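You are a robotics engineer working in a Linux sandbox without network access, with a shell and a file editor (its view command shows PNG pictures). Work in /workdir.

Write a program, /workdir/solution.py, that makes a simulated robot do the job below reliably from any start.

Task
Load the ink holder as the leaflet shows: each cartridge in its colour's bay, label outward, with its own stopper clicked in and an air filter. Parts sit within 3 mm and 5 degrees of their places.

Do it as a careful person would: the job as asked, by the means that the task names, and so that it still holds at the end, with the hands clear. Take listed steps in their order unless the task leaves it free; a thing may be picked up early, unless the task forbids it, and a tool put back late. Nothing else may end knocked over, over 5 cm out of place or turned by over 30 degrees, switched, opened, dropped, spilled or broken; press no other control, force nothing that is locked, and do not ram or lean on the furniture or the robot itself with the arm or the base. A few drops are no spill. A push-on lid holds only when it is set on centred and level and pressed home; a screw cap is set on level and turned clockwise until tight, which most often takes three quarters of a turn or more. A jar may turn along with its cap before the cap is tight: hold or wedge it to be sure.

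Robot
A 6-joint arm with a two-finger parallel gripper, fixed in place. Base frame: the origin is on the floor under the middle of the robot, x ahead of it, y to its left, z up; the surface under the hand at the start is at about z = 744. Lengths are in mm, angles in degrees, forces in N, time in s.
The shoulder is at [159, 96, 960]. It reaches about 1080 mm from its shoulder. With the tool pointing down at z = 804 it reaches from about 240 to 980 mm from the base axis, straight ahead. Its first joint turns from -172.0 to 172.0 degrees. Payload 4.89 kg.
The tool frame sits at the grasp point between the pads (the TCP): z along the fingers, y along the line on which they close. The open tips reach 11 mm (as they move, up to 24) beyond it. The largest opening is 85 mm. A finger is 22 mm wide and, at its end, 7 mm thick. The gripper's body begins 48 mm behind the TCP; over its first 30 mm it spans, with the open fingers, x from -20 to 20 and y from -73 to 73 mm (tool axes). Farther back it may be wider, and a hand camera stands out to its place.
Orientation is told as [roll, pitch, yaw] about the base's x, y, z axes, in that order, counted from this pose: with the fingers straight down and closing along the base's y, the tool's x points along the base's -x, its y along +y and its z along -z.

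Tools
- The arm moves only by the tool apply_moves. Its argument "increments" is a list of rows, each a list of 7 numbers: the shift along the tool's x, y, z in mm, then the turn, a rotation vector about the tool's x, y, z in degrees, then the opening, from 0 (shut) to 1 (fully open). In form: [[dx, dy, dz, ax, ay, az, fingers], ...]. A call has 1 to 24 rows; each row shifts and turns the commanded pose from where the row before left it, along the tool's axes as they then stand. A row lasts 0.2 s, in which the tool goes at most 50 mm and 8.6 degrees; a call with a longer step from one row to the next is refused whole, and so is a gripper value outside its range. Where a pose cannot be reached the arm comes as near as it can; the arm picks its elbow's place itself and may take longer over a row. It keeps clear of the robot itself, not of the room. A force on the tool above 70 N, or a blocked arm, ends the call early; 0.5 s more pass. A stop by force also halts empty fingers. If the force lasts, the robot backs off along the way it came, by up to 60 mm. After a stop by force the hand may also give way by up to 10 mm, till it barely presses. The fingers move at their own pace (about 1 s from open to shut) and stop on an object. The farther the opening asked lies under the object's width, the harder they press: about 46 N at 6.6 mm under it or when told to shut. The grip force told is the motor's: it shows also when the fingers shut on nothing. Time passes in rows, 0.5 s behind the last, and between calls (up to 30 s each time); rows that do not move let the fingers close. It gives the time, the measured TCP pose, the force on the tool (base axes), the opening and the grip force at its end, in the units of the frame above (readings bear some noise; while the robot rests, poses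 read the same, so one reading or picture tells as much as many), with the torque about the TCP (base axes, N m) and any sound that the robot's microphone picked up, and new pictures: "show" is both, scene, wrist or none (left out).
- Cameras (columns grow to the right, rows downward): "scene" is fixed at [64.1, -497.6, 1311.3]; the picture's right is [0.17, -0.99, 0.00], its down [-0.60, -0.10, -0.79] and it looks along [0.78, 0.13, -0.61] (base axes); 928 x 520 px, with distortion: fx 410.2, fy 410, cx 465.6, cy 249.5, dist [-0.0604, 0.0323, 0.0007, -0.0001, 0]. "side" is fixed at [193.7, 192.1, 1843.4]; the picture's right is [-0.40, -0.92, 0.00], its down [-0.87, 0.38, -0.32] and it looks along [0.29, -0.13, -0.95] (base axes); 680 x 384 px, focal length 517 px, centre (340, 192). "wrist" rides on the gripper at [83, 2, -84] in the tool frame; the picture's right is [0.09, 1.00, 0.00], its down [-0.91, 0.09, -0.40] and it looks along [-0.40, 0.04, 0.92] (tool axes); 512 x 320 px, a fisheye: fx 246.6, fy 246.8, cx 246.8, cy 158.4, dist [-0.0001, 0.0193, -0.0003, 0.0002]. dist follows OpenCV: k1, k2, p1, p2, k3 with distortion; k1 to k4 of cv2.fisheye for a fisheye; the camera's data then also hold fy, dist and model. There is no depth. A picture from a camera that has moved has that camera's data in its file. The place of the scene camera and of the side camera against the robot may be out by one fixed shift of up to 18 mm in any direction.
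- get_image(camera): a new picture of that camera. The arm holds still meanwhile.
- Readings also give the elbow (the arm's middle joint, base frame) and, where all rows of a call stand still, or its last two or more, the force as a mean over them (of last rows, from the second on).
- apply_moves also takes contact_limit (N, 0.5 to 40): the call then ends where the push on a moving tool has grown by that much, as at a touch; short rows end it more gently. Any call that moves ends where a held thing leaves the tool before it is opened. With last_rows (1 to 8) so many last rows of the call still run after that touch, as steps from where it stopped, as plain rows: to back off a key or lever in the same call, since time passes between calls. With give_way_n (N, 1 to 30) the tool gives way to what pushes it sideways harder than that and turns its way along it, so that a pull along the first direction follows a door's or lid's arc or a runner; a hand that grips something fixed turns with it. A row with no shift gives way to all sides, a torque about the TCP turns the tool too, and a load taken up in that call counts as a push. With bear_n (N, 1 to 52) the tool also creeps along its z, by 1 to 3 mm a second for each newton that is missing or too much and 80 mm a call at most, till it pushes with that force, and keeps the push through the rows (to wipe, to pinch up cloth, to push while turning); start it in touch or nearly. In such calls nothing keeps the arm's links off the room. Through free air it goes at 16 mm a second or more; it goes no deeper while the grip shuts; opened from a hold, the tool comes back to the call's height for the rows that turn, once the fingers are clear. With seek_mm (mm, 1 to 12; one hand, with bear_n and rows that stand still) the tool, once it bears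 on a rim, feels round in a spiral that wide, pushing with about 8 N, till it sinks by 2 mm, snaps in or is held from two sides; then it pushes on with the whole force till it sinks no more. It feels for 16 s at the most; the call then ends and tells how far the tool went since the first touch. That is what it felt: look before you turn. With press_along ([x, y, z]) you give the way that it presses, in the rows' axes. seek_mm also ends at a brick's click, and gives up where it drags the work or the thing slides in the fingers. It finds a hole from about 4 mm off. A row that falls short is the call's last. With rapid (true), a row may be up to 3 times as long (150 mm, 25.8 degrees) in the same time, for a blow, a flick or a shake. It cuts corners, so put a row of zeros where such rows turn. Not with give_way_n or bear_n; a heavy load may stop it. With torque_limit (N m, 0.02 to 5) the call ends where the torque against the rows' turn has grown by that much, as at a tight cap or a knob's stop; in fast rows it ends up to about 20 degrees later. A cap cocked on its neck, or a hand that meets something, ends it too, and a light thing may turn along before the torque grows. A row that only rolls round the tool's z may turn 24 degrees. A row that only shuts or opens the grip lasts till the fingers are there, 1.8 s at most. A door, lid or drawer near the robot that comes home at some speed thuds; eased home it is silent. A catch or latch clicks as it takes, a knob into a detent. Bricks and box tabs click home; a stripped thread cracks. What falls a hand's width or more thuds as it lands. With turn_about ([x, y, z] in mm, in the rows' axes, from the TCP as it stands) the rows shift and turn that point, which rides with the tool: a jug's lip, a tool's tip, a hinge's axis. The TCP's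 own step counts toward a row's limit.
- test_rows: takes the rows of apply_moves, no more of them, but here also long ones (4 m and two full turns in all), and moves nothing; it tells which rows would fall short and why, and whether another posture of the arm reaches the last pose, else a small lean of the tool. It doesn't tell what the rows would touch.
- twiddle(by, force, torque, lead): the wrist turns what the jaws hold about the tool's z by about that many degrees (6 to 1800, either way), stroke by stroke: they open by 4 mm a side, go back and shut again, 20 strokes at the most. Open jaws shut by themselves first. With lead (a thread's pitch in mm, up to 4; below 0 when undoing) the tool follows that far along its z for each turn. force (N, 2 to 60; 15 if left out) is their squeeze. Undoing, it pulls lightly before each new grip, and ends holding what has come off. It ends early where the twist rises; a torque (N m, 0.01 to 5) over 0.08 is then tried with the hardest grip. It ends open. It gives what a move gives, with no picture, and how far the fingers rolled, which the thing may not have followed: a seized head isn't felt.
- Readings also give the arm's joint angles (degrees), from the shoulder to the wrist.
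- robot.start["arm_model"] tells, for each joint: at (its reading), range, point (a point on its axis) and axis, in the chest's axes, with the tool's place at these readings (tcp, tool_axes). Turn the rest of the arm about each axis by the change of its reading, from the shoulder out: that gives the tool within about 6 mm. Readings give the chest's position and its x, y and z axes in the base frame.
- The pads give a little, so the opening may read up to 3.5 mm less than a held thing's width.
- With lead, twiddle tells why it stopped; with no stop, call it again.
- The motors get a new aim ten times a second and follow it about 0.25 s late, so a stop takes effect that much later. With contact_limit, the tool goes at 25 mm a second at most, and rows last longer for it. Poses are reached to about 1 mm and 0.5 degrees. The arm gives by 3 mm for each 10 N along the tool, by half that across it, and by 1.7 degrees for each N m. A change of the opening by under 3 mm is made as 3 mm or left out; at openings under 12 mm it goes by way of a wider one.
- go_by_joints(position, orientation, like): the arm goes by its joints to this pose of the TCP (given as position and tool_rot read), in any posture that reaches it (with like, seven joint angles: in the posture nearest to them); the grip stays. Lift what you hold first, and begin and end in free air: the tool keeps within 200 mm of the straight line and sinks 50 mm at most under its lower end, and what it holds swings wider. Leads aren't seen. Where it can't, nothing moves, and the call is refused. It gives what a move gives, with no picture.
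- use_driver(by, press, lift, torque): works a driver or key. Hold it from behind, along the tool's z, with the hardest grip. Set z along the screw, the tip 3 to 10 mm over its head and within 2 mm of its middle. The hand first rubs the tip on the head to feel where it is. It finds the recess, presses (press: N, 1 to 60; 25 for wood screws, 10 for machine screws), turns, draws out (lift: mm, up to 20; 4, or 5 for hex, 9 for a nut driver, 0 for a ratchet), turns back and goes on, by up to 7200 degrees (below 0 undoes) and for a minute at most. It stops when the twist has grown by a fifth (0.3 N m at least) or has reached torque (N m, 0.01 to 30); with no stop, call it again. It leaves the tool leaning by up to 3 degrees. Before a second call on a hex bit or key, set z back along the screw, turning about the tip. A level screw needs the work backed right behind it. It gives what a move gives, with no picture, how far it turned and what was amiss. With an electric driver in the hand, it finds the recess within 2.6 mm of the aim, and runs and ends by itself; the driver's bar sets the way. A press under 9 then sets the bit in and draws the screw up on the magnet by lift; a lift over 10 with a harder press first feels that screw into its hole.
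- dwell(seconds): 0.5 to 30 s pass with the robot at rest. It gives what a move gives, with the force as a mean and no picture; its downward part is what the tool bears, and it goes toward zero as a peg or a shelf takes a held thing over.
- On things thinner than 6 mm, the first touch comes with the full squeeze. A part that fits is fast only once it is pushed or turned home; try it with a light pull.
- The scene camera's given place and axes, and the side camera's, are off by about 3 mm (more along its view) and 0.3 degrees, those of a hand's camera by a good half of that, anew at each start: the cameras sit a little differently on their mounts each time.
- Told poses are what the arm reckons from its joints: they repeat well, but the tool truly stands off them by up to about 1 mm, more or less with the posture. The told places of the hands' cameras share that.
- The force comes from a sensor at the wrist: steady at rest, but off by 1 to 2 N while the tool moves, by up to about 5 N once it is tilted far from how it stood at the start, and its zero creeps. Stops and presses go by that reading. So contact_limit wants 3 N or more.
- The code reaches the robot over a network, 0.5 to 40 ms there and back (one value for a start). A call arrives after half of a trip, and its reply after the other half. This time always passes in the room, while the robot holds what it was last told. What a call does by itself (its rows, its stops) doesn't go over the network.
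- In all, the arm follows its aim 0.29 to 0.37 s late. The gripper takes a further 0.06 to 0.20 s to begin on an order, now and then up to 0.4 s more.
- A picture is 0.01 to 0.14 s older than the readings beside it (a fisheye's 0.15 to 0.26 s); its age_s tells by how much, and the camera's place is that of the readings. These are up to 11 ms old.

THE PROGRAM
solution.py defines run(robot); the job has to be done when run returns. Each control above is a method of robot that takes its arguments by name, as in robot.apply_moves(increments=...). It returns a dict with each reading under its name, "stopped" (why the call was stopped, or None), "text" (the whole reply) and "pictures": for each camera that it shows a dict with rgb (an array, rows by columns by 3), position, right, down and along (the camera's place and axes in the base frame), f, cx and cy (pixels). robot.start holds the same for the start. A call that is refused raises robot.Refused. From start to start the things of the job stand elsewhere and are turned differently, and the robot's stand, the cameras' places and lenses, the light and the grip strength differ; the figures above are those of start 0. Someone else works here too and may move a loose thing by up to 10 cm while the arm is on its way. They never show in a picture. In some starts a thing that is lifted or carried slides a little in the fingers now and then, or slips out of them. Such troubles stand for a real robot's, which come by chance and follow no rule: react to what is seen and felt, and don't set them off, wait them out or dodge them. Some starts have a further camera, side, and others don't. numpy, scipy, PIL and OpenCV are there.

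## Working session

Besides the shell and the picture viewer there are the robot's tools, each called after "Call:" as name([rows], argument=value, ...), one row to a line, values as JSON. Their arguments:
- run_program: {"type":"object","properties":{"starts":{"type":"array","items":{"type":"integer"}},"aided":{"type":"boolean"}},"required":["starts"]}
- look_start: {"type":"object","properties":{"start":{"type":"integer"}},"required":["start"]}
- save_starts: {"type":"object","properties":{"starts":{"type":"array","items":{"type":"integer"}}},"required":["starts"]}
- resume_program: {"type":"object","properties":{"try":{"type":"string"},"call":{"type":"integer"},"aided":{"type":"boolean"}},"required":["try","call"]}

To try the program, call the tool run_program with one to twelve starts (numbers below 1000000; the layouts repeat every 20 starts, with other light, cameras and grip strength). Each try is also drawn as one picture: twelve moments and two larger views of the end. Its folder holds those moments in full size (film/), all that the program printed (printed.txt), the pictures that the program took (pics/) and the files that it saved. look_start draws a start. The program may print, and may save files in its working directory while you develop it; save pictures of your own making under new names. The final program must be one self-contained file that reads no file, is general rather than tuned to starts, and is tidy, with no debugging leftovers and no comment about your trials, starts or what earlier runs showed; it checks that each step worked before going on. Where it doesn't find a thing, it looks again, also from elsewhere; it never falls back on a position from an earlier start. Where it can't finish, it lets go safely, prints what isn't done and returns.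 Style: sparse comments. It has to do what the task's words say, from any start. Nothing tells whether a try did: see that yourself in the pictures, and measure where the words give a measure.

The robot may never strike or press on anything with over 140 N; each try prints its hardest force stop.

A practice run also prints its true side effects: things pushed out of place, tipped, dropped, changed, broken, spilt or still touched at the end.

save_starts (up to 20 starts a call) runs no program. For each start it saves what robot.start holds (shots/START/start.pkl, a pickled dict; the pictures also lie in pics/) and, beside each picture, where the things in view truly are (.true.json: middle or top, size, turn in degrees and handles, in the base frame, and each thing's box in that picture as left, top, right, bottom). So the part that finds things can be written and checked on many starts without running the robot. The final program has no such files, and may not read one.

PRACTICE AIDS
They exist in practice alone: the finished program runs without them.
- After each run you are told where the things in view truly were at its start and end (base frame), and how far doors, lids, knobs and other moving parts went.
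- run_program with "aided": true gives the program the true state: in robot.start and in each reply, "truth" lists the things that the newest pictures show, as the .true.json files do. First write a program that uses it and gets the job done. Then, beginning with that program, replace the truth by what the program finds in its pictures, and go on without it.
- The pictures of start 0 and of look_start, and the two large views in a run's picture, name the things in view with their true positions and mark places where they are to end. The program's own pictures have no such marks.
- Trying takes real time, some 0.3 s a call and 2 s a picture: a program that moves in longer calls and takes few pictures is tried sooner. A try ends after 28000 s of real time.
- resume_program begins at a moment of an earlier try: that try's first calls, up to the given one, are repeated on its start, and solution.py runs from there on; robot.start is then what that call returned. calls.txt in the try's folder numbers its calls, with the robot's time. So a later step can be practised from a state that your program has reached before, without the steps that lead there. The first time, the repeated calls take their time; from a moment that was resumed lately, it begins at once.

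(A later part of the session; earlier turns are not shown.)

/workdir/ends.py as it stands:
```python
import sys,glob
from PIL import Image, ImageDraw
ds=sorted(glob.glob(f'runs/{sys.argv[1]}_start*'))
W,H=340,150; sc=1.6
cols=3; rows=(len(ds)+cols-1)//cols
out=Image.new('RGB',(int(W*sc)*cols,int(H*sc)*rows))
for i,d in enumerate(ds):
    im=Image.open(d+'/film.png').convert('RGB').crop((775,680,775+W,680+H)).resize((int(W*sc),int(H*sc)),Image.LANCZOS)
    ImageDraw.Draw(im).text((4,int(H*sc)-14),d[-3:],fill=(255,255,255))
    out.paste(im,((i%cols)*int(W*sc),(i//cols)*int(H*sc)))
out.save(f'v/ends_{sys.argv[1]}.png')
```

View /workdir/v/ends_042.png

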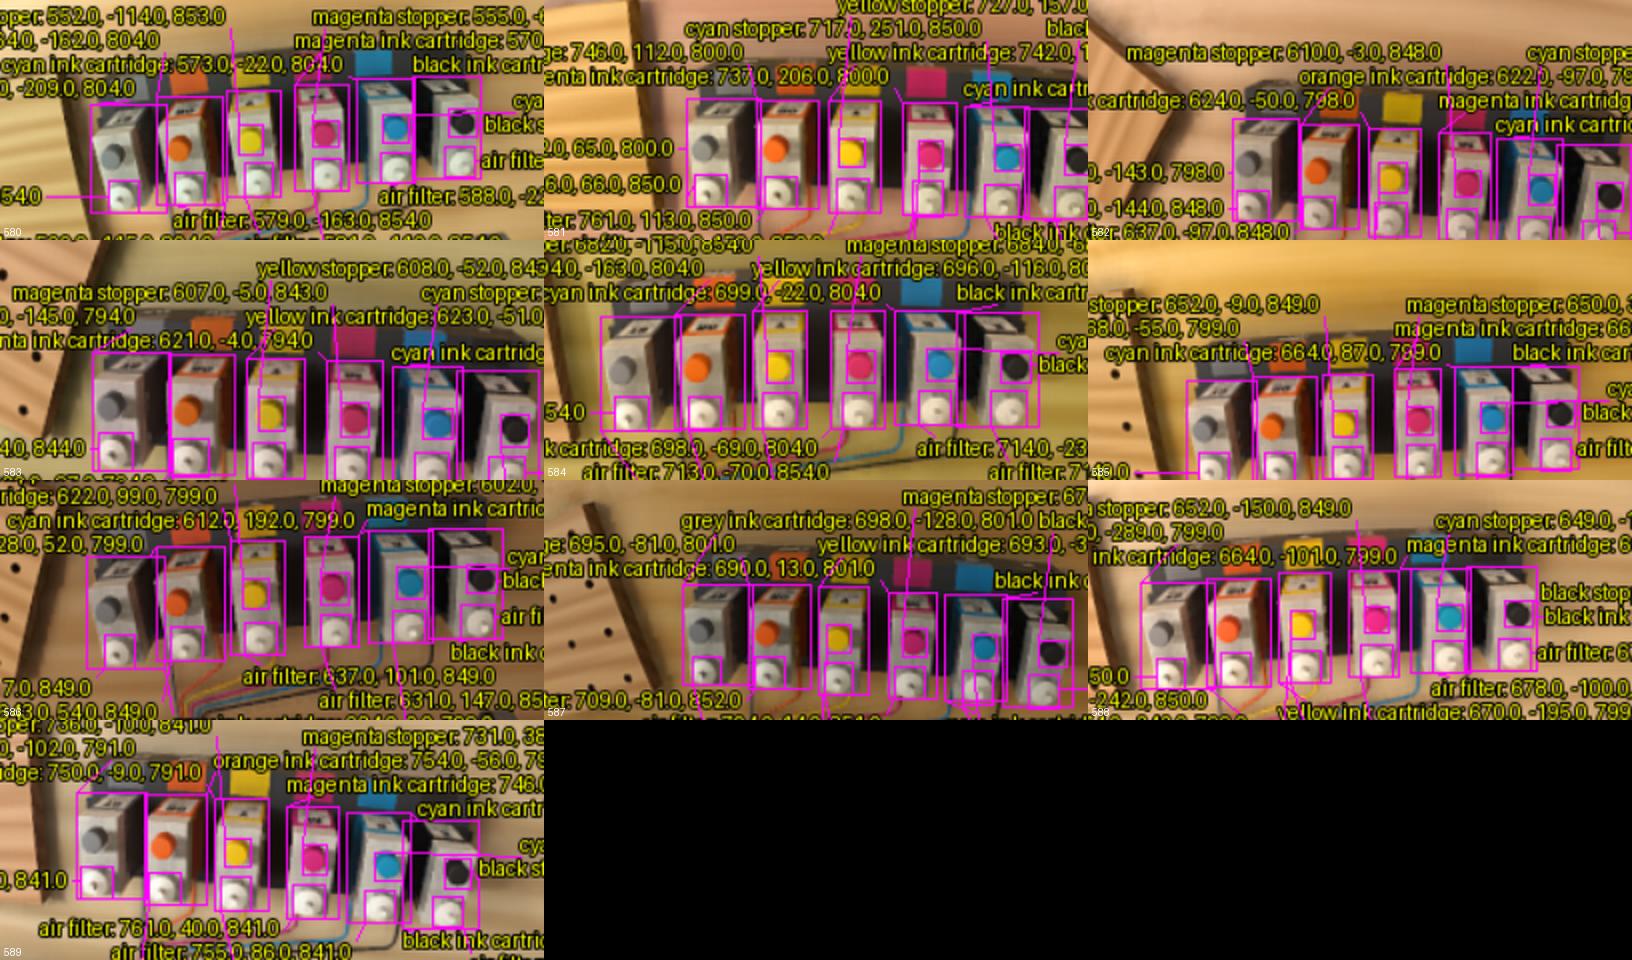

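Call:
run_program(starts=[590,591,592,593,594,595,596,597,598,599])

```text
start 590: the program ran to its end; ended at 1668 s after 813 calls; force stops 0; side effects: none; picture: runs/043_start590/film.png
truly, at the start (base frame, mm): black ink cartridge middle [460.0, 434.0, 783.0], turned 48.0 degrees; air filter middle [814.0, 134.0, 751.0], turned 38.0 degrees; cyan ink cartridge middle [743.0, 309.0, 783.0], turned -126.0 degrees; air filter middle [445.0, 25.0, 751.0], turned -10.0 degrees; magenta ink cartridge middle [681.0, 420.0, 783.0], turned -34.0 degrees; air filter middle [503.0, -13.0, 751.0], turned -55.0 degrees; yellow ink cartridge middle [607.0, 452.0, 783.0], turned 26.0 degrees; air filter middle [780.0, -18.0, 751.0], turned 59.0 degrees; orange ink cartridge middle [512.0, 324.0, 783.0], turned 116.0 degrees; air filter middle [568.0, -68.0, 751.0], turned -136.0 degrees; grey ink cartridge middle [583.0, 376.0, 783.0], turned -17.0 degrees; air filter middle [751.0, -323.0, 751.0], turned 0.0 degrees; black stopper middle [535.0, -268.0, 743.0], turned -25.0 degrees; cyan stopper middle [592.0, 120.0, 743.0], turned -105.0 degrees; magenta stopper middle [556.0, 6.0, 743.0], turned -20.0 degrees; yellow stopper middle [626.0, -264.0, 746.0], turned 178.0 degrees
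truly, at the end (base frame, mm): black ink cartridge middle [645.0, 223.0, 795.0], turned -85.0 degrees; air filter middle [664.0, 177.0, 845.0], turned 38.0 degrees; cyan ink cartridge middle [649.0, 176.0, 795.0], turned -85.0 degrees; air filter middle [676.0, 36.0, 845.0], turned -9.0 degrees; magenta ink cartridge middle [653.0, 129.0, 795.0], turned -85.0 degrees; air filter middle [672.0, 84.0, 845.0], turned -55.0 degrees; yellow ink cartridge middle [657.0, 82.0, 795.0], turned -85.0 degrees; air filter middle [668.0, 131.0, 845.0], turned 45.0 degrees; orange ink cartridge middle [661.0, 35.0, 795.0], turned -85.0 degrees; air filter middle [660.0, 224.0, 845.0], turned -136.0 degrees; grey ink cartridge middle [665.0, -12.0, 795.0], turned -85.0 degrees; air filter middle [680.0, -11.0, 845.0], turned 0.0 degrees; black stopper middle [630.0, 222.0, 845.0], turned -177.0 degrees; cyan stopper middle [634.0, 174.0, 845.0], turned -131.0 degrees; magenta stopper middle [638.0, 128.0, 845.0], turned 106.0 degrees; yellow stopper middle [642.0, 81.0, 845.0], turned -112.0 degrees
The holder is loaded.

start 591: the program ran to its end; ended at 1756 s after 857 calls; force stops 0; side effects: none; picture: runs/043_start591/film.png
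truly, at the start (base frame, mm): black ink cartridge middle [520.0, -10.0, 778.0], turned 176.0 degrees; air filter middle [628.0, -124.0, 746.0], turned -161.0 degrees; cyan ink cartridge middle [917.0, 319.0, 778.0], turned 6.0 degrees; air filter middle [819.0, -460.0, 746.0], turned -131.0 degrees; magenta ink cartridge middle [726.0, 271.0, 778.0], turned -16.0 degrees; air filter middle [766.0, -249.0, 740.0], turned -9.0 degrees; yellow ink cartridge middle [820.0, 177.0, 778.0], turned -179.0 degrees; air filter middle [580.0, -533.0, 746.0], turned -94.0 degrees; orange ink cartridge middle [823.0, 31.0, 778.0], turned 80.0 degrees; air filter middle [489.0, -219.0, 746.0], turned 121.0 degrees; grey ink cartridge middle [606.0, 194.0, 778.0], turned -93.0 degrees; air filter middle [771.0, -310.0, 746.0], turned -138.0 degrees; black stopper middle [551.0, -469.0, 738.0], turned 3.0 degrees; cyan stopper middle [775.0, -563.0, 738.0], turned -99.0 degrees; magenta stopper middle [873.0, -237.0, 740.0], turned 109.0 degrees; yellow stopper middle [811.0, -138.0, 738.0], turned -139.0 degrees
truly, at the end (base frame, mm): black ink cartridge middle [734.0, -20.0, 790.0], turned -97.0 degrees; air filter middle [743.0, -68.0, 840.0], turned -161.0 degrees; cyan ink cartridge middle [728.0, -66.0, 790.0], turned -97.0 degrees; air filter middle [726.0, -208.0, 840.0], turned -130.0 degrees; magenta ink cartridge middle [722.0, -113.0, 790.0], turned -97.0 degrees; air filter middle [736.0, -115.0, 840.0], turned 124.0 degrees; yellow ink cartridge middle [716.0, -160.0, 790.0], turned -97.0 degrees; air filter middle [720.0, -255.0, 840.0], turned -93.0 degrees; orange ink cartridge middle [711.0, -207.0, 790.0], turned -97.0 degrees; air filter middle [731.0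, -162.0, 840.0], turned 120.0 degrees; grey ink cartridge middle [705.0, -253.0, 790.0], turned -97.0 degrees; air filter middle [748.0, -21.0, 840.0], turned -137.0 degrees; black stopper middle [719.0, -18.0, 839.0], turned 127.0 degrees; cyan stopper middle [714.0, -64.0, 839.0], turned 137.0 degrees; magenta stopper middle [708.0, -111.0, 839.0], turned 146.0 degrees; yellow stopper middle [702.0, -158.0, 839.0], turned 36.0 degrees
Setback: there is no room to grip a stopper.
The holder is loaded.

start 592: the program ran to its end; ended at 1675 s after 813 calls; force stops 0; side effects: none; picture: runs/043_start592/film.png
truly, at the start (base frame, mm): black ink cartridge middle [852.0, 470.0, 797.0], turned 45.0 degrees; air filter middle [857.0, 95.0, 762.0], turned 40.0 degrees; cyan ink cartridge middle [735.0, 288.0, 797.0], turned -5.0 degrees; air filter middle [798.0, 41.0, 765.0], turned -132.0 degrees; magenta ink cartridge middle [627.0, 292.0, 797.0], turned 176.0 degrees; air filter middle [871.0, -131.0, 765.0], turned -140.0 degrees; yellow ink cartridge middle [655.0, 398.0, 797.0], turned 155.0 degrees; air filter middle [611.0, -33.0, 765.0], turned -178.0 degrees; orange ink cartridge middle [825.0, 406.0, 797.0], turned -106.0 degrees; air filter middle [573.0, 39.0, 765.0], turned 149.0 degrees; grey ink cartridge middle [896.0, 225.0, 797.0], turned -144.0 degrees; air filter middle [570.0, -139.0, 765.0], turned 146.0 degrees; black stopper middle [814.0, -332.0, 757.0], turned -161.0 degrees; cyan stopper middle [786.0, -139.0, 757.0], turned 101.0 degrees; magenta stopper middle [737.0, -20.0, 769.0], turned 175.0 degrees; yellow stopper middle [844.0, 18.0, 757.0], turned -165.0 degrees
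truly, at the end (base frame, mm): black ink cartridge middle [742.0, 166.0, 809.0], turned -91.0 degrees; air filter middle [755.0, 71.0, 859.0], turned -101.0 degrees; cyan ink cartridge middle [740.0, 119.0, 809.0], turned -91.0 degrees; air filter middle [755.0, 119.0, 859.0], turned -132.0 degrees; magenta ink cartridge middle [740.0, 72.0, 809.0], turned -91.0 degrees; air filter middle [753.0, -22.0, 859.0], turned -140.0 degrees; yellow ink cartridge middle [739.0, 25.0, 809.0], turned -91.0 degrees; air filter middle [756.0, 166.0, 859.0], turned -177.0 degrees; orange ink cartridge middle [738.0, -22.0, 809.0], turned -91.0 degrees; air filter middle [754.0, 25.0, 859.0], turned 149.0 degrees; grey ink cartridge middle [738.0, -69.0, 809.0], turned -90.0 degrees; air filter middle [752.0, -69.0, 859.0], turned 147.0 degrees; black stopper middle [727.0, 167.0, 858.0], turned -146.0 degrees; cyan stopper middle [726.0, 119.0, 858.0], turned -161.0 degrees; magenta stopper middle [726.0, 72.0, 858.0], turned -155.0 degrees; yellow stopper middle [725.0, 25.0, 858.0], turned 10.0 degrees
Setback: there is no room to grip a stopper.
The holder is loaded.

start 593: the program ran to its end; ended at 1671 s after 823 calls; force stops 0; side effects: none; picture: runs/043_start593/film.png
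truly, at the start (base frame, mm): black ink cartridge middle [690.0, 394.0, 780.0], turned -31.0 degrees; air filter middle [689.0, 10.0, 748.0], turned 63.0 degrees; cyan ink cartridge middle [529.0, 279.0, 780.0], turned -11.0 degrees; air filter middle [766.0, 20.0, 760.0], turned -160.0 degrees; magenta ink cartridge middle [626.0, 286.0, 780.0], turned -88.0 degrees; air filter middle [606.0, -217.0, 748.0], turned 102.0 degrees; yellow ink cartridge middle [566.0, 158.0, 780.0], turned 38.0 degrees; air filter middle [607.0, -125.0, 748.0], turned 4.0 degrees; orange ink cartridge middle [803.0, 441.0, 780.0], turned -175.0 degrees; air filter middle [655.0, -207.0, 748.0], turned -179.0 degrees; grey ink cartridge middle [818.0, 280.0, 780.0], turned 19.0 degrees; air filter middle [655.0, 48.0, 748.0], turned -1.0 degrees; black stopper middle [904.0, -88.0, 740.0], turned 81.0 degrees; cyan stopper middle [673.0, 100.0, 740.0], turned 144.0 degrees; magenta stopper middle [596.0, 24.0, 740.0], turned 123.0 degrees; yellow stopper middle [680.0, -69.0, 740.0], turned -113.0 degrees
truly, at the end (base frame, mm): black ink cartridge middle [744.0, 202.0, 792.0], turned -86.0 degrees; air filter middle [759.0, 203.0, 842.0], turned 63.0 degrees; cyan ink cartridge middle [746.0, 155.0, 792.0], turned -86.0 degrees; air filter middle [774.0, -32.0, 842.0], turned -42.0 degrees; magenta ink cartridge middle [750.0, 108.0, 792.0], turned -86.0 degrees; air filter middle [771.0, 14.0, 842.0], turned 102.0 degrees; yellow ink cartridge middle [754.0, 61.0, 792.0], turned -86.0 degrees; air filter middle [765.0, 109.0, 842.0], turned 3.0 degrees; orange ink cartridge middle [757.0, 14.0, 792.0], turned -86.0 degrees; air filter middle [768.0, 62.0, 842.0], turned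 -180.0 degrees; grey ink cartridge middle [759.0, -33.0, 792.0], turned -86.0 degrees; air filter middle [761.0, 156.0, 842.0], turned -1.0 degrees; black stopper middle [730.0, 201.0, 841.0], turned -126.0 degrees; cyan stopper middle [732.0, 154.0, 841.0], turned 116.0 degrees; magenta stopper middle [736.0, 107.0, 841.0], turned 148.0 degrees; yellow stopper middle [739.0, 60.0, 841.0], turned 149.0 degrees
Setback: there is no room to grip a filter.
The holder is loaded.

start 594: the program ran to its end; ended at 1988 s after 917 calls; force stops 0; side effects: none; picture: runs/043_start594/film.png
truly, at the start (base frame, mm): black ink cartridge middle [670.0, 110.0, 782.0], turned 77.0 degrees; air filter middle [878.0, -386.0, 750.0], turned 133.0 degrees; cyan ink cartridge middle [736.0, 308.0, 782.0], turned -46.0 degrees; air filter middle [669.0, -210.0, 750.0], turned 165.0 degrees; magenta ink cartridge middle [549.0, -116.0, 782.0], turned 12.0 degrees; air filter middle [689.0, -504.0, 750.0], turned -46.0 degrees; yellow ink cartridge middle [720.0, 217.0, 782.0], turned -57.0 degrees; air filter middle [609.0, -236.0, 750.0], turned 103.0 degrees; orange ink cartridge middle [843.0, 90.0, 782.0], turned 173.0 degrees; air filter middle [690.0, -147.0, 750.0], turned -17.0 degrees; grey ink cartridge middle [774.0, 113.0, 782.0], turned -79.0 degrees; air filter middle [827.0, -263.0, 750.0], turned -90.0 degrees; black stopper middle [583.0, -367.0, 742.0], turned 157.0 degrees; cyan stopper middle [705.0, -270.0, 742.0], turned 31.0 degrees; magenta stopper middle [635.0, -530.0, 742.0], turned -99.0 degrees; yellow stopper middle [901.0, -257.0, 742.0], turned 21.0 degrees
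truly, at the end (base frame, mm): black ink cartridge middle [763.0, 9.0, 794.0], turned -92.0 degrees; air filter middle [771.0, -179.0, 844.0], turned 133.0 degrees; cyan ink cartridge middle [761.0, -37.0, 794.0], turned -92.0 degrees; air filter middle [774.0, -85.0, 844.0], turned 166.0 degrees; magenta ink cartridge middle [760.0, -85.0, 794.0], turned -92.0 degrees; air filter middle [769.0, -226.0, 844.0], turned -46.0 degrees; yellow ink cartridge middle [758.0, -132.0, 794.0], turned -92.0 degrees; air filter middle [773.0, -133.0, 844.0], turned 96.0 degrees; orange ink cartridge middle [756.0, -179.0, 794.0], turned -92.0 degrees; air filter middle [776.0, -38.0, 844.0], turned -17.0 degrees; grey ink cartridge middle [754.0, -226.0, 794.0], turned -92.0 degrees; air filter middle [777.0, 8.0, 844.0], turned -90.0 degrees; black stopper middle [748.0, 10.0, 844.0], turned 144.0 degrees; cyan stopper middle [747.0, -37.0, 844.0], turned -29.0 degrees; magenta stopper middle [745.0, -84.0, 844.0], turned -152.0 degrees; yellow stopper middle [743.0, -131.0, 844.0], turned -137.0 degrees
Setback: the fingers did not close on it as planned.
Setback: it slipped out of the fingers.
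The holder is loaded.

start 595: the program ran to its end; ended at 2037 s after 986 calls; force stops 0; side effects: none; picture: runs/043_start595/film.png
truly, at the start (base frame, mm): black ink cartridge middle [605.0, 293.0, 778.0], turned 51.0 degrees; air filter middle [793.0, -45.0, 740.0], turned -22.0 degrees; cyan ink cartridge middle [856.0, 185.0, 778.0], turned -28.0 degrees; air filter middle [573.0, -140.0, 746.0], turned -82.0 degrees; magenta ink cartridge middle [520.0, -29.0, 778.0], turned -158.0 degrees; air filter middle [638.0, -204.0, 746.0], turned -121.0 degrees; yellow ink cartridge middle [608.0, 161.0, 778.0], turned -110.0 degrees; air filter middle [803.0, -215.0, 746.0], turned -165.0 degrees; orange ink cartridge middle [600.0, -62.0, 778.0], turned 9.0 degrees; air filter middle [632.0, -145.0, 746.0], turned 150.0 degrees; grey ink cartridge middle [839.0, 297.0, 778.0], turned 30.0 degrees; air filter middle [556.0, -237.0, 746.0], turned -1.0 degrees; cyan stopper middle [669.0, 45.0, 738.0], turned -152.0 degrees; magenta stopper middle [818.0, -413.0, 738.0], turned 166.0 degrees; yellow stopper middle [687.0, -237.0, 738.0], turned -89.0 degrees; orange stopper middle [528.0, -385.0, 738.0], turned 31.0 degrees
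truly, at the end (base frame, mm): black ink cartridge middle [735.0, 77.0, 790.0], turned -95.0 degrees; air filter middle [730.0, -158.0, 840.0], turned 41.0 degrees; cyan ink cartridge middle [731.0, 30.0, 790.0], turned -95.0 degrees; air filter middle [745.0, 29.0, 840.0], turned -82.0 degrees; magenta ink cartridge middle [727.0, -16.0, 790.0], turned -95.0 degrees; air filter middle [738.0, -66.0, 840.0], turned -121.0 degrees; yellow ink cartridge middle [723.0, -64.0, 790.0], turned -95.0 degrees; air filter middle [742.0, -18.0, 840.0], turned -164.0 degrees; orange ink cartridge middle [720.0, -111.0, 790.0], turned -95.0 degrees; air filter middle [750.0, 76.0, 840.0], turned 150.0 degrees; grey ink cartridge middle [716.0, -157.0, 790.0], turned -94.0 degrees; air filter middle [734.0, -112.0, 840.0], turned -1.0 degrees; black stopper middle [720.0, 78.0, 839.0], turned -43.0 degrees; cyan stopper middle [717.0, 31.0, 839.0], turned 141.0 degrees; magenta stopper middle [713.0, -15.0, 839.0], turned 130.0 degrees; yellow stopper middle [709.0, -63.0, 839.0], turned 134.0 degrees
Setback: it did not find the opening.
Setback: it slipped out of the fingers.
Setback: it has slid in the fingers.
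The holder is loaded.

start 596: the program ran to its end; ended at 2114 s after 1001 calls; force stops 0; side effects: none; picture: runs/043_start596/film.png
truly, at the start (base frame, mm): black ink cartridge middle [485.0, 318.0, 781.0], turned -58.0 degrees; air filter middle [623.0, -459.0, 749.0], turned 121.0 degrees; cyan ink cartridge middle [667.0, 384.0, 781.0], turned -180.0 degrees; air filter middle [436.0, -377.0, 743.0], turned 32.0 degrees; magenta ink cartridge middle [474.0, 114.0, 781.0], turned -146.0 degrees; air filter middle [705.0, -205.0, 749.0], turned 178.0 degrees; yellow ink cartridge middle [654.0, 205.0, 781.0], turned 175.0 degrees; air filter middle [382.0, -397.0, 749.0], turned 153.0 degrees; orange ink cartridge middle [461.0, 246.0, 781.0], turned 91.0 degrees; air filter middle [458.0, -52.0, 749.0], turned 116.0 degrees; grey ink cartridge middle [760.0, 132.0, 781.0], turned 179.0 degrees; air filter middle [713.0, -383.0, 749.0], turned -70.0 degrees; black stopper middle [470.0, -1.0, 741.0], turned -42.0 degrees; cyan stopper middle [537.0, -127.0, 741.0], turned 74.0 degrees; magenta stopper middle [721.0, -300.0, 741.0], turned -5.0 degrees; yellow stopper middle [437.0, -96.0, 741.0], turned -71.0 degrees
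truly, at the end (base frame, mm): black ink cartridge middle [627.0, 97.0, 793.0], turned -91.0 degrees; air filter middle [638.0, -91.0, 843.0], turned 121.0 degrees; cyan ink cartridge middle [626.0, 50.0, 793.0], turned -91.0 degrees; air filter middle [639.0, -45.0, 843.0], turned -119.0 degrees; magenta ink cartridge middle [624.0, 3.0, 793.0], turned -91.0 degrees; air filter middle [642.0, 96.0, 843.0], turned 178.0 degrees; yellow ink cartridge middle [624.0, -45.0, 793.0], turned -91.0 degrees; air filter middle [636.0, -138.0, 843.0], turned 153.0 degrees; orange ink cartridge middle [623.0, -91.0, 793.0], turned -91.0 degrees; air filter middle [641.0, 49.0, 843.0], turned 116.0 degrees; grey ink cartridge middle [621.0, -138.0, 793.0], turned -91.0 degrees; air filter middle [639.0, 2.0, 843.0], turned -70.0 degrees; black stopper middle [612.0, 97.0, 843.0], turned 179.0 degrees; cyan stopper middle [612.0, 50.0, 843.0], turned -164.0 degrees; magenta stopper middle [610.0, 3.0, 843.0], turned 138.0 degrees; yellow stopper middle [610.0, -44.0, 843.0], turned 179.0 degrees
Setback: the fingers did not close on it as planned.
Setback: it slipped out of the fingers.
Setback: it slipped out of the fingers.
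The holder is loaded.

start 597: the program ran to its end; ended at 1657 s after 759 calls; force stops 0; side effects: none; picture: runs/043_start597/film.png
truly, at the start (base frame, mm): black ink cartridge middle [628.0, 390.0, 782.0], turned -143.0 degrees; air filter middle [388.0, -204.0, 750.0], turned -164.0 degrees; cyan ink cartridge middle [689.0, 187.0, 782.0], turned -116.0 degrees; air filter middle [656.0, 110.0, 750.0], turned -140.0 degrees; magenta ink cartridge middle [361.0, 273.0, 782.0], turned 176.0 degrees; air filter middle [568.0, -366.0, 750.0], turned 22.0 degrees; yellow ink cartridge middle [425.0, 208.0, 782.0], turned 5.0 degrees; air filter middle [389.0, -306.0, 750.0], turned -32.0 degrees; orange ink cartridge middle [568.0, 275.0, 782.0], turned -19.0 degrees; air filter middle [695.0, -277.0, 750.0], turned 23.0 degrees; grey ink cartridge middle [590.0, 544.0, 782.0], turned -101.0 degrees; air filter middle [522.0, -375.0, 750.0], turned -92.0 degrees; black stopper middle [731.0, -13.0, 742.0], turned 98.0 degrees; cyan stopper middle [720.0, -162.0, 742.0], turned 120.0 degrees; magenta stopper middle [410.0, -123.0, 742.0], turned 25.0 degrees; yellow stopper middle [431.0, 22.0, 742.0], turned 161.0 degrees
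truly, at the end (base frame, mm): black ink cartridge middle [581.0, 173.0, 794.0], turned -93.0 degrees; air filter middle [593.0, 127.0, 844.0], turned -165.0 degrees; cyan ink cartridge middle [578.0, 127.0, 794.0], turned -92.0 degrees; air filter middle [595.0, 172.0, 844.0], turned -141.0 degrees; magenta ink cartridge middle [577.0, 79.0, 794.0], turned -92.0 degrees; air filter middle [588.0, -15.0, 844.0], turned 22.0 degrees; yellow ink cartridge middle [575.0, 32.0, 794.0], turned -92.0 degrees; air filter middle [589.0, 31.0, 844.0], turned -32.0 degrees; orange ink cartridge middle [573.0, -14.0, 794.0], turned -92.0 degrees; air filter middle [591.0, 78.0, 844.0], turned 23.0 degrees; grey ink cartridge middle [571.0, -62.0, 794.0], turned -92.0 degrees; air filter middle [586.0, -62.0, 844.0], turned -91.0 degrees; black stopper middle [566.0, 174.0, 844.0], turned -168.0 degrees; cyan stopper middle [564.0, 127.0, 844.0], turned 146.0 degrees; magenta stopper middle [562.0, 80.0, 844.0], turned 160.0 degrees; yellow stopper middle [560.0, 32.0, 844.0], turned 143.0 degrees
The holder is loaded.

start 598: the program ran to its end; ended at 2161 s after 1004 calls; force stops 0; side effects: none; picture: runs/043_start598/film.png
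truly, at the start (base frame, mm): black ink cartridge middle [643.0, 243.0, 797.0], turned -139.0 degrees; air filter middle [822.0, -41.0, 759.0], turned 173.0 degrees; cyan ink cartridge middle [826.0, 132.0, 797.0], turned -172.0 degrees; air filter middle [807.0, -265.0, 765.0], turned -134.0 degrees; magenta ink cartridge middle [566.0, 73.0, 797.0], turned -90.0 degrees; air filter middle [570.0, -270.0, 765.0], turned -162.0 degrees; yellow ink cartridge middle [664.0, 77.0, 797.0], turned -91.0 degrees; air filter middle [575.0, -22.0, 765.0], turned 17.0 degrees; orange ink cartridge middle [773.0, 253.0, 797.0], turned -156.0 degrees; air filter middle [878.0, -267.0, 765.0], turned 103.0 degrees; grey ink cartridge middle [631.0, 396.0, 797.0], turned -59.0 degrees; air filter middle [626.0, -261.0, 765.0], turned 149.0 degrees; black stopper middle [614.0, -505.0, 757.0], turned 146.0 degrees; cyan stopper middle [563.0, -385.0, 757.0], turned -56.0 degrees; magenta stopper middle [639.0, -44.0, 757.0], turned -77.0 degrees; yellow stopper middle [612.0, -197.0, 757.0], turned 14.0 degrees
truly, at the end (base frame, mm): black ink cartridge middle [722.0, 33.0, 809.0], turned -89.0 degrees; air filter middle [737.0, -13.0, 859.0], turned -9.0 degrees; cyan ink cartridge middle [723.0, -13.0, 809.0], turned -89.0 degrees; air filter middle [738.0, -61.0, 859.0], turned -79.0 degrees; magenta ink cartridge middle [723.0, -61.0, 809.0], turned -89.0 degrees; air filter middle [740.0, -202.0, 859.0], turned -162.0 degrees; yellow ink cartridge middle [724.0, -108.0, 809.0], turned -89.0 degrees; air filter middle [737.0, 33.0, 859.0], turned 94.0 degrees; orange ink cartridge middle [725.0, -155.0, 809.0], turned -89.0 degrees; air filter middle [739.0, -155.0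, 859.0], turned 104.0 degrees; grey ink cartridge middle [725.0, -202.0, 809.0], turned -89.0 degrees; air filter middle [739.0, -108.0, 859.0], turned 149.0 degrees; black stopper middle [708.0, 33.0, 859.0], turned 147.0 degrees; cyan stopper middle [708.0, -14.0, 859.0], turned -178.0 degrees; magenta stopper middle [709.0, -61.0, 859.0], turned -153.0 degrees; yellow stopper middle [710.0, -108.0, 859.0], turned 169.0 degrees
Setback: it slipped out of the fingers.
Setback: it slipped out of the fingers.
Setback: it slipped out of the fingers.
The holder is loaded.

start 599: the program ran to its end; ended at 1511 s after 750 calls; force stops 0; side effects: none; picture: runs/043_start599/film.png
truly, at the start (base frame, mm): black ink cartridge middle [809.0, 455.0, 789.0], turned -175.0 degrees; air filter middle [692.0, -444.0, 757.0], turned 136.0 degrees; cyan ink cartridge middle [676.0, 383.0, 789.0], turned 101.0 degrees; air filter middle [739.0, -167.0, 757.0], turned -113.0 degrees; magenta ink cartridge middle [812.0, 251.0, 789.0], turned 92.0 degrees; air filter middle [539.0, -52.0, 757.0], turned 80.0 degrees; yellow ink cartridge middle [518.0, 186.0, 789.0], turned 80.0 degrees; air filter middle [436.0, -52.0, 757.0], turned -152.0 degrees; orange ink cartridge middle [657.0, 251.0, 789.0], turned -83.0 degrees; air filter middle [541.0, -97.0, 757.0], turned 20.0 degrees; grey ink cartridge middle [538.0, 305.0, 789.0], turned -180.0 degrees; air filter middle [436.0, -167.0, 757.0], turned -90.0 degrees; black stopper middle [614.0, -164.0, 749.0], turned 3.0 degrees; cyan stopper middle [761.0, -218.0, 749.0], turned 73.0 degrees; magenta stopper middle [587.0, -26.0, 749.0], turned -140.0 degrees; yellow stopper middle [741.0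, 48.0, 749.0], turned 66.0 degrees
truly, at the end (base frame, mm): black ink cartridge middle [670.0, 132.0, 801.0], turned -95.0 degrees; air filter middle [663.0, -104.0, 851.0], turned 135.0 degrees; cyan ink cartridge middle [665.0, 85.0, 801.0], turned -95.0 degrees; air filter middle [685.0, 130.0, 851.0], turned -113.0 degrees; magenta ink cartridge middle [662.0, 38.0, 801.0], turned -95.0 degrees; air filter middle [680.0, 83.0, 851.0], turned 81.0 degrees; yellow ink cartridge middle [657.0, -9.0, 801.0], turned -95.0 degrees; air filter middle [672.0, -10.0, 851.0], turned -152.0 degrees; orange ink cartridge middle [653.0, -56.0, 801.0], turned -95.0 degrees; air filter middle [676.0, 36.0, 851.0], turned 21.0 degrees; grey ink cartridge middle [649.0, -102.0, 801.0], turned -96.0 degrees; air filter middle [668.0, -58.0, 851.0], turned -90.0 degrees; black stopper middle [656.0, 133.0, 851.0], turned -155.0 degrees; cyan stopper middle [651.0, 86.0, 851.0], turned -165.0 degrees; magenta stopper middle [647.0, 39.0, 851.0], turned 145.0 degrees; yellow stopper middle [643.0, -7.0, 851.0], turned 151.0 degrees
The holder is loaded.
```

```bash
cd /workdir && python ends.py 043; md5sum solution.py final_042.py; for d in runs/042_* runs/043_*; do grep -h Setback $d/printed.txt | sed "s/^/${d##*start} /"; done | sort -k2 | uniq -c; grep -n "#" solution.py | cut -c1-150; grep -nE "open\(|pickle|imread|imwrite|np\.load|truth" solution.py
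```

```text
14bfc26f1ad1f3100d46c3e2d183d6c4  solution.py
14bfc26f1ad1f3100d46c3e2d183d6c4  final_042.py
      1 595 Setback: it did not find the opening.
      1 595 Setback: it has slid in the fingers.
      1 582 Setback: it slipped out of the fingers.
      1 586 Setback: it slipped out of the fingers.
      2 589 Setback: it slipped out of the fingers.
      1 594 Setback: it slipped out of the fingers.
      1 595 Setback: it slipped out of the fingers.
      2 596 Setback: it slipped out of the fingers.
      3 598 Setback: it slipped out of the fingers.
      1 583 Setback: the fingers did not close on it as planned.
      1 594 Setback: the fingers did not close on it as planned.
      1 596 Setback: the fingers did not close on it as planned.
      1 593 Setback: there is no room to grip a filter.
      1 581 Setback: there is no room to grip a stopper.
      1 591 Setback: there is no room to grip a stopper.
      1 592 Setback: there is no room to grip a stopper.
16:# In the leaflet's order, which is also that of the bays from left to right; see tones() for the figures.
22:# Holder frame: origin on the table under its middle, x to its back, y to the left.
32:# Cartridge frame: origin in the middle of its top, label towards -x.
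1129:        self.sill = 0.0  # The height of what the fingertips have met beside it, such as ink tubes.
```

View /workdir/v/ends_043.png

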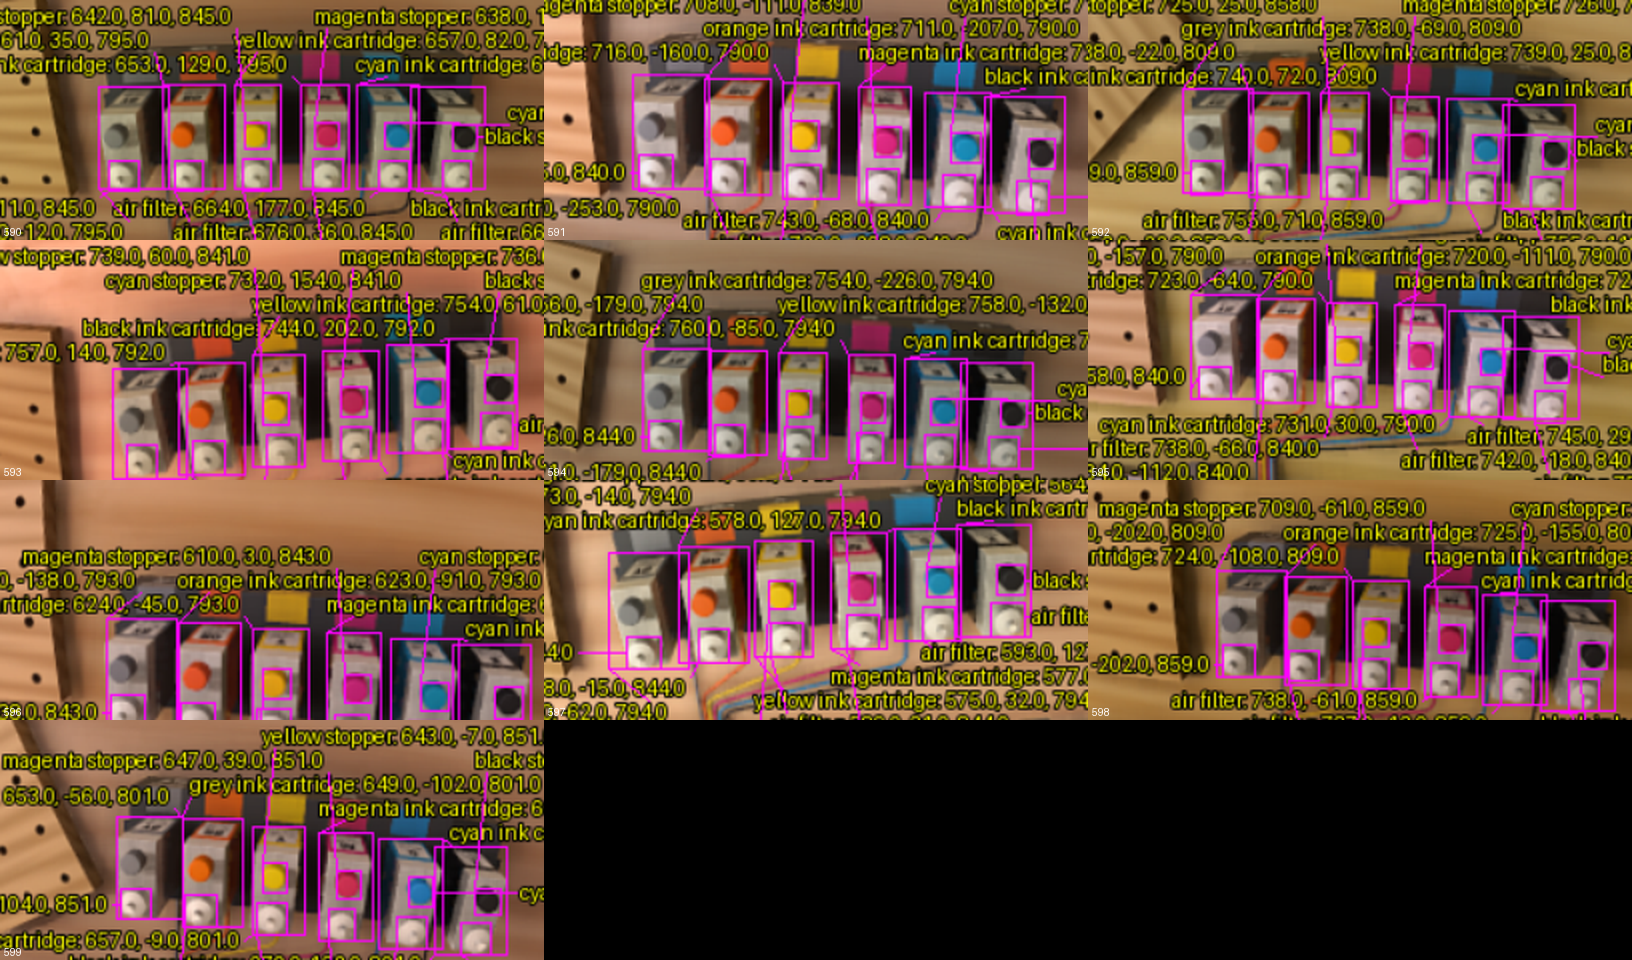

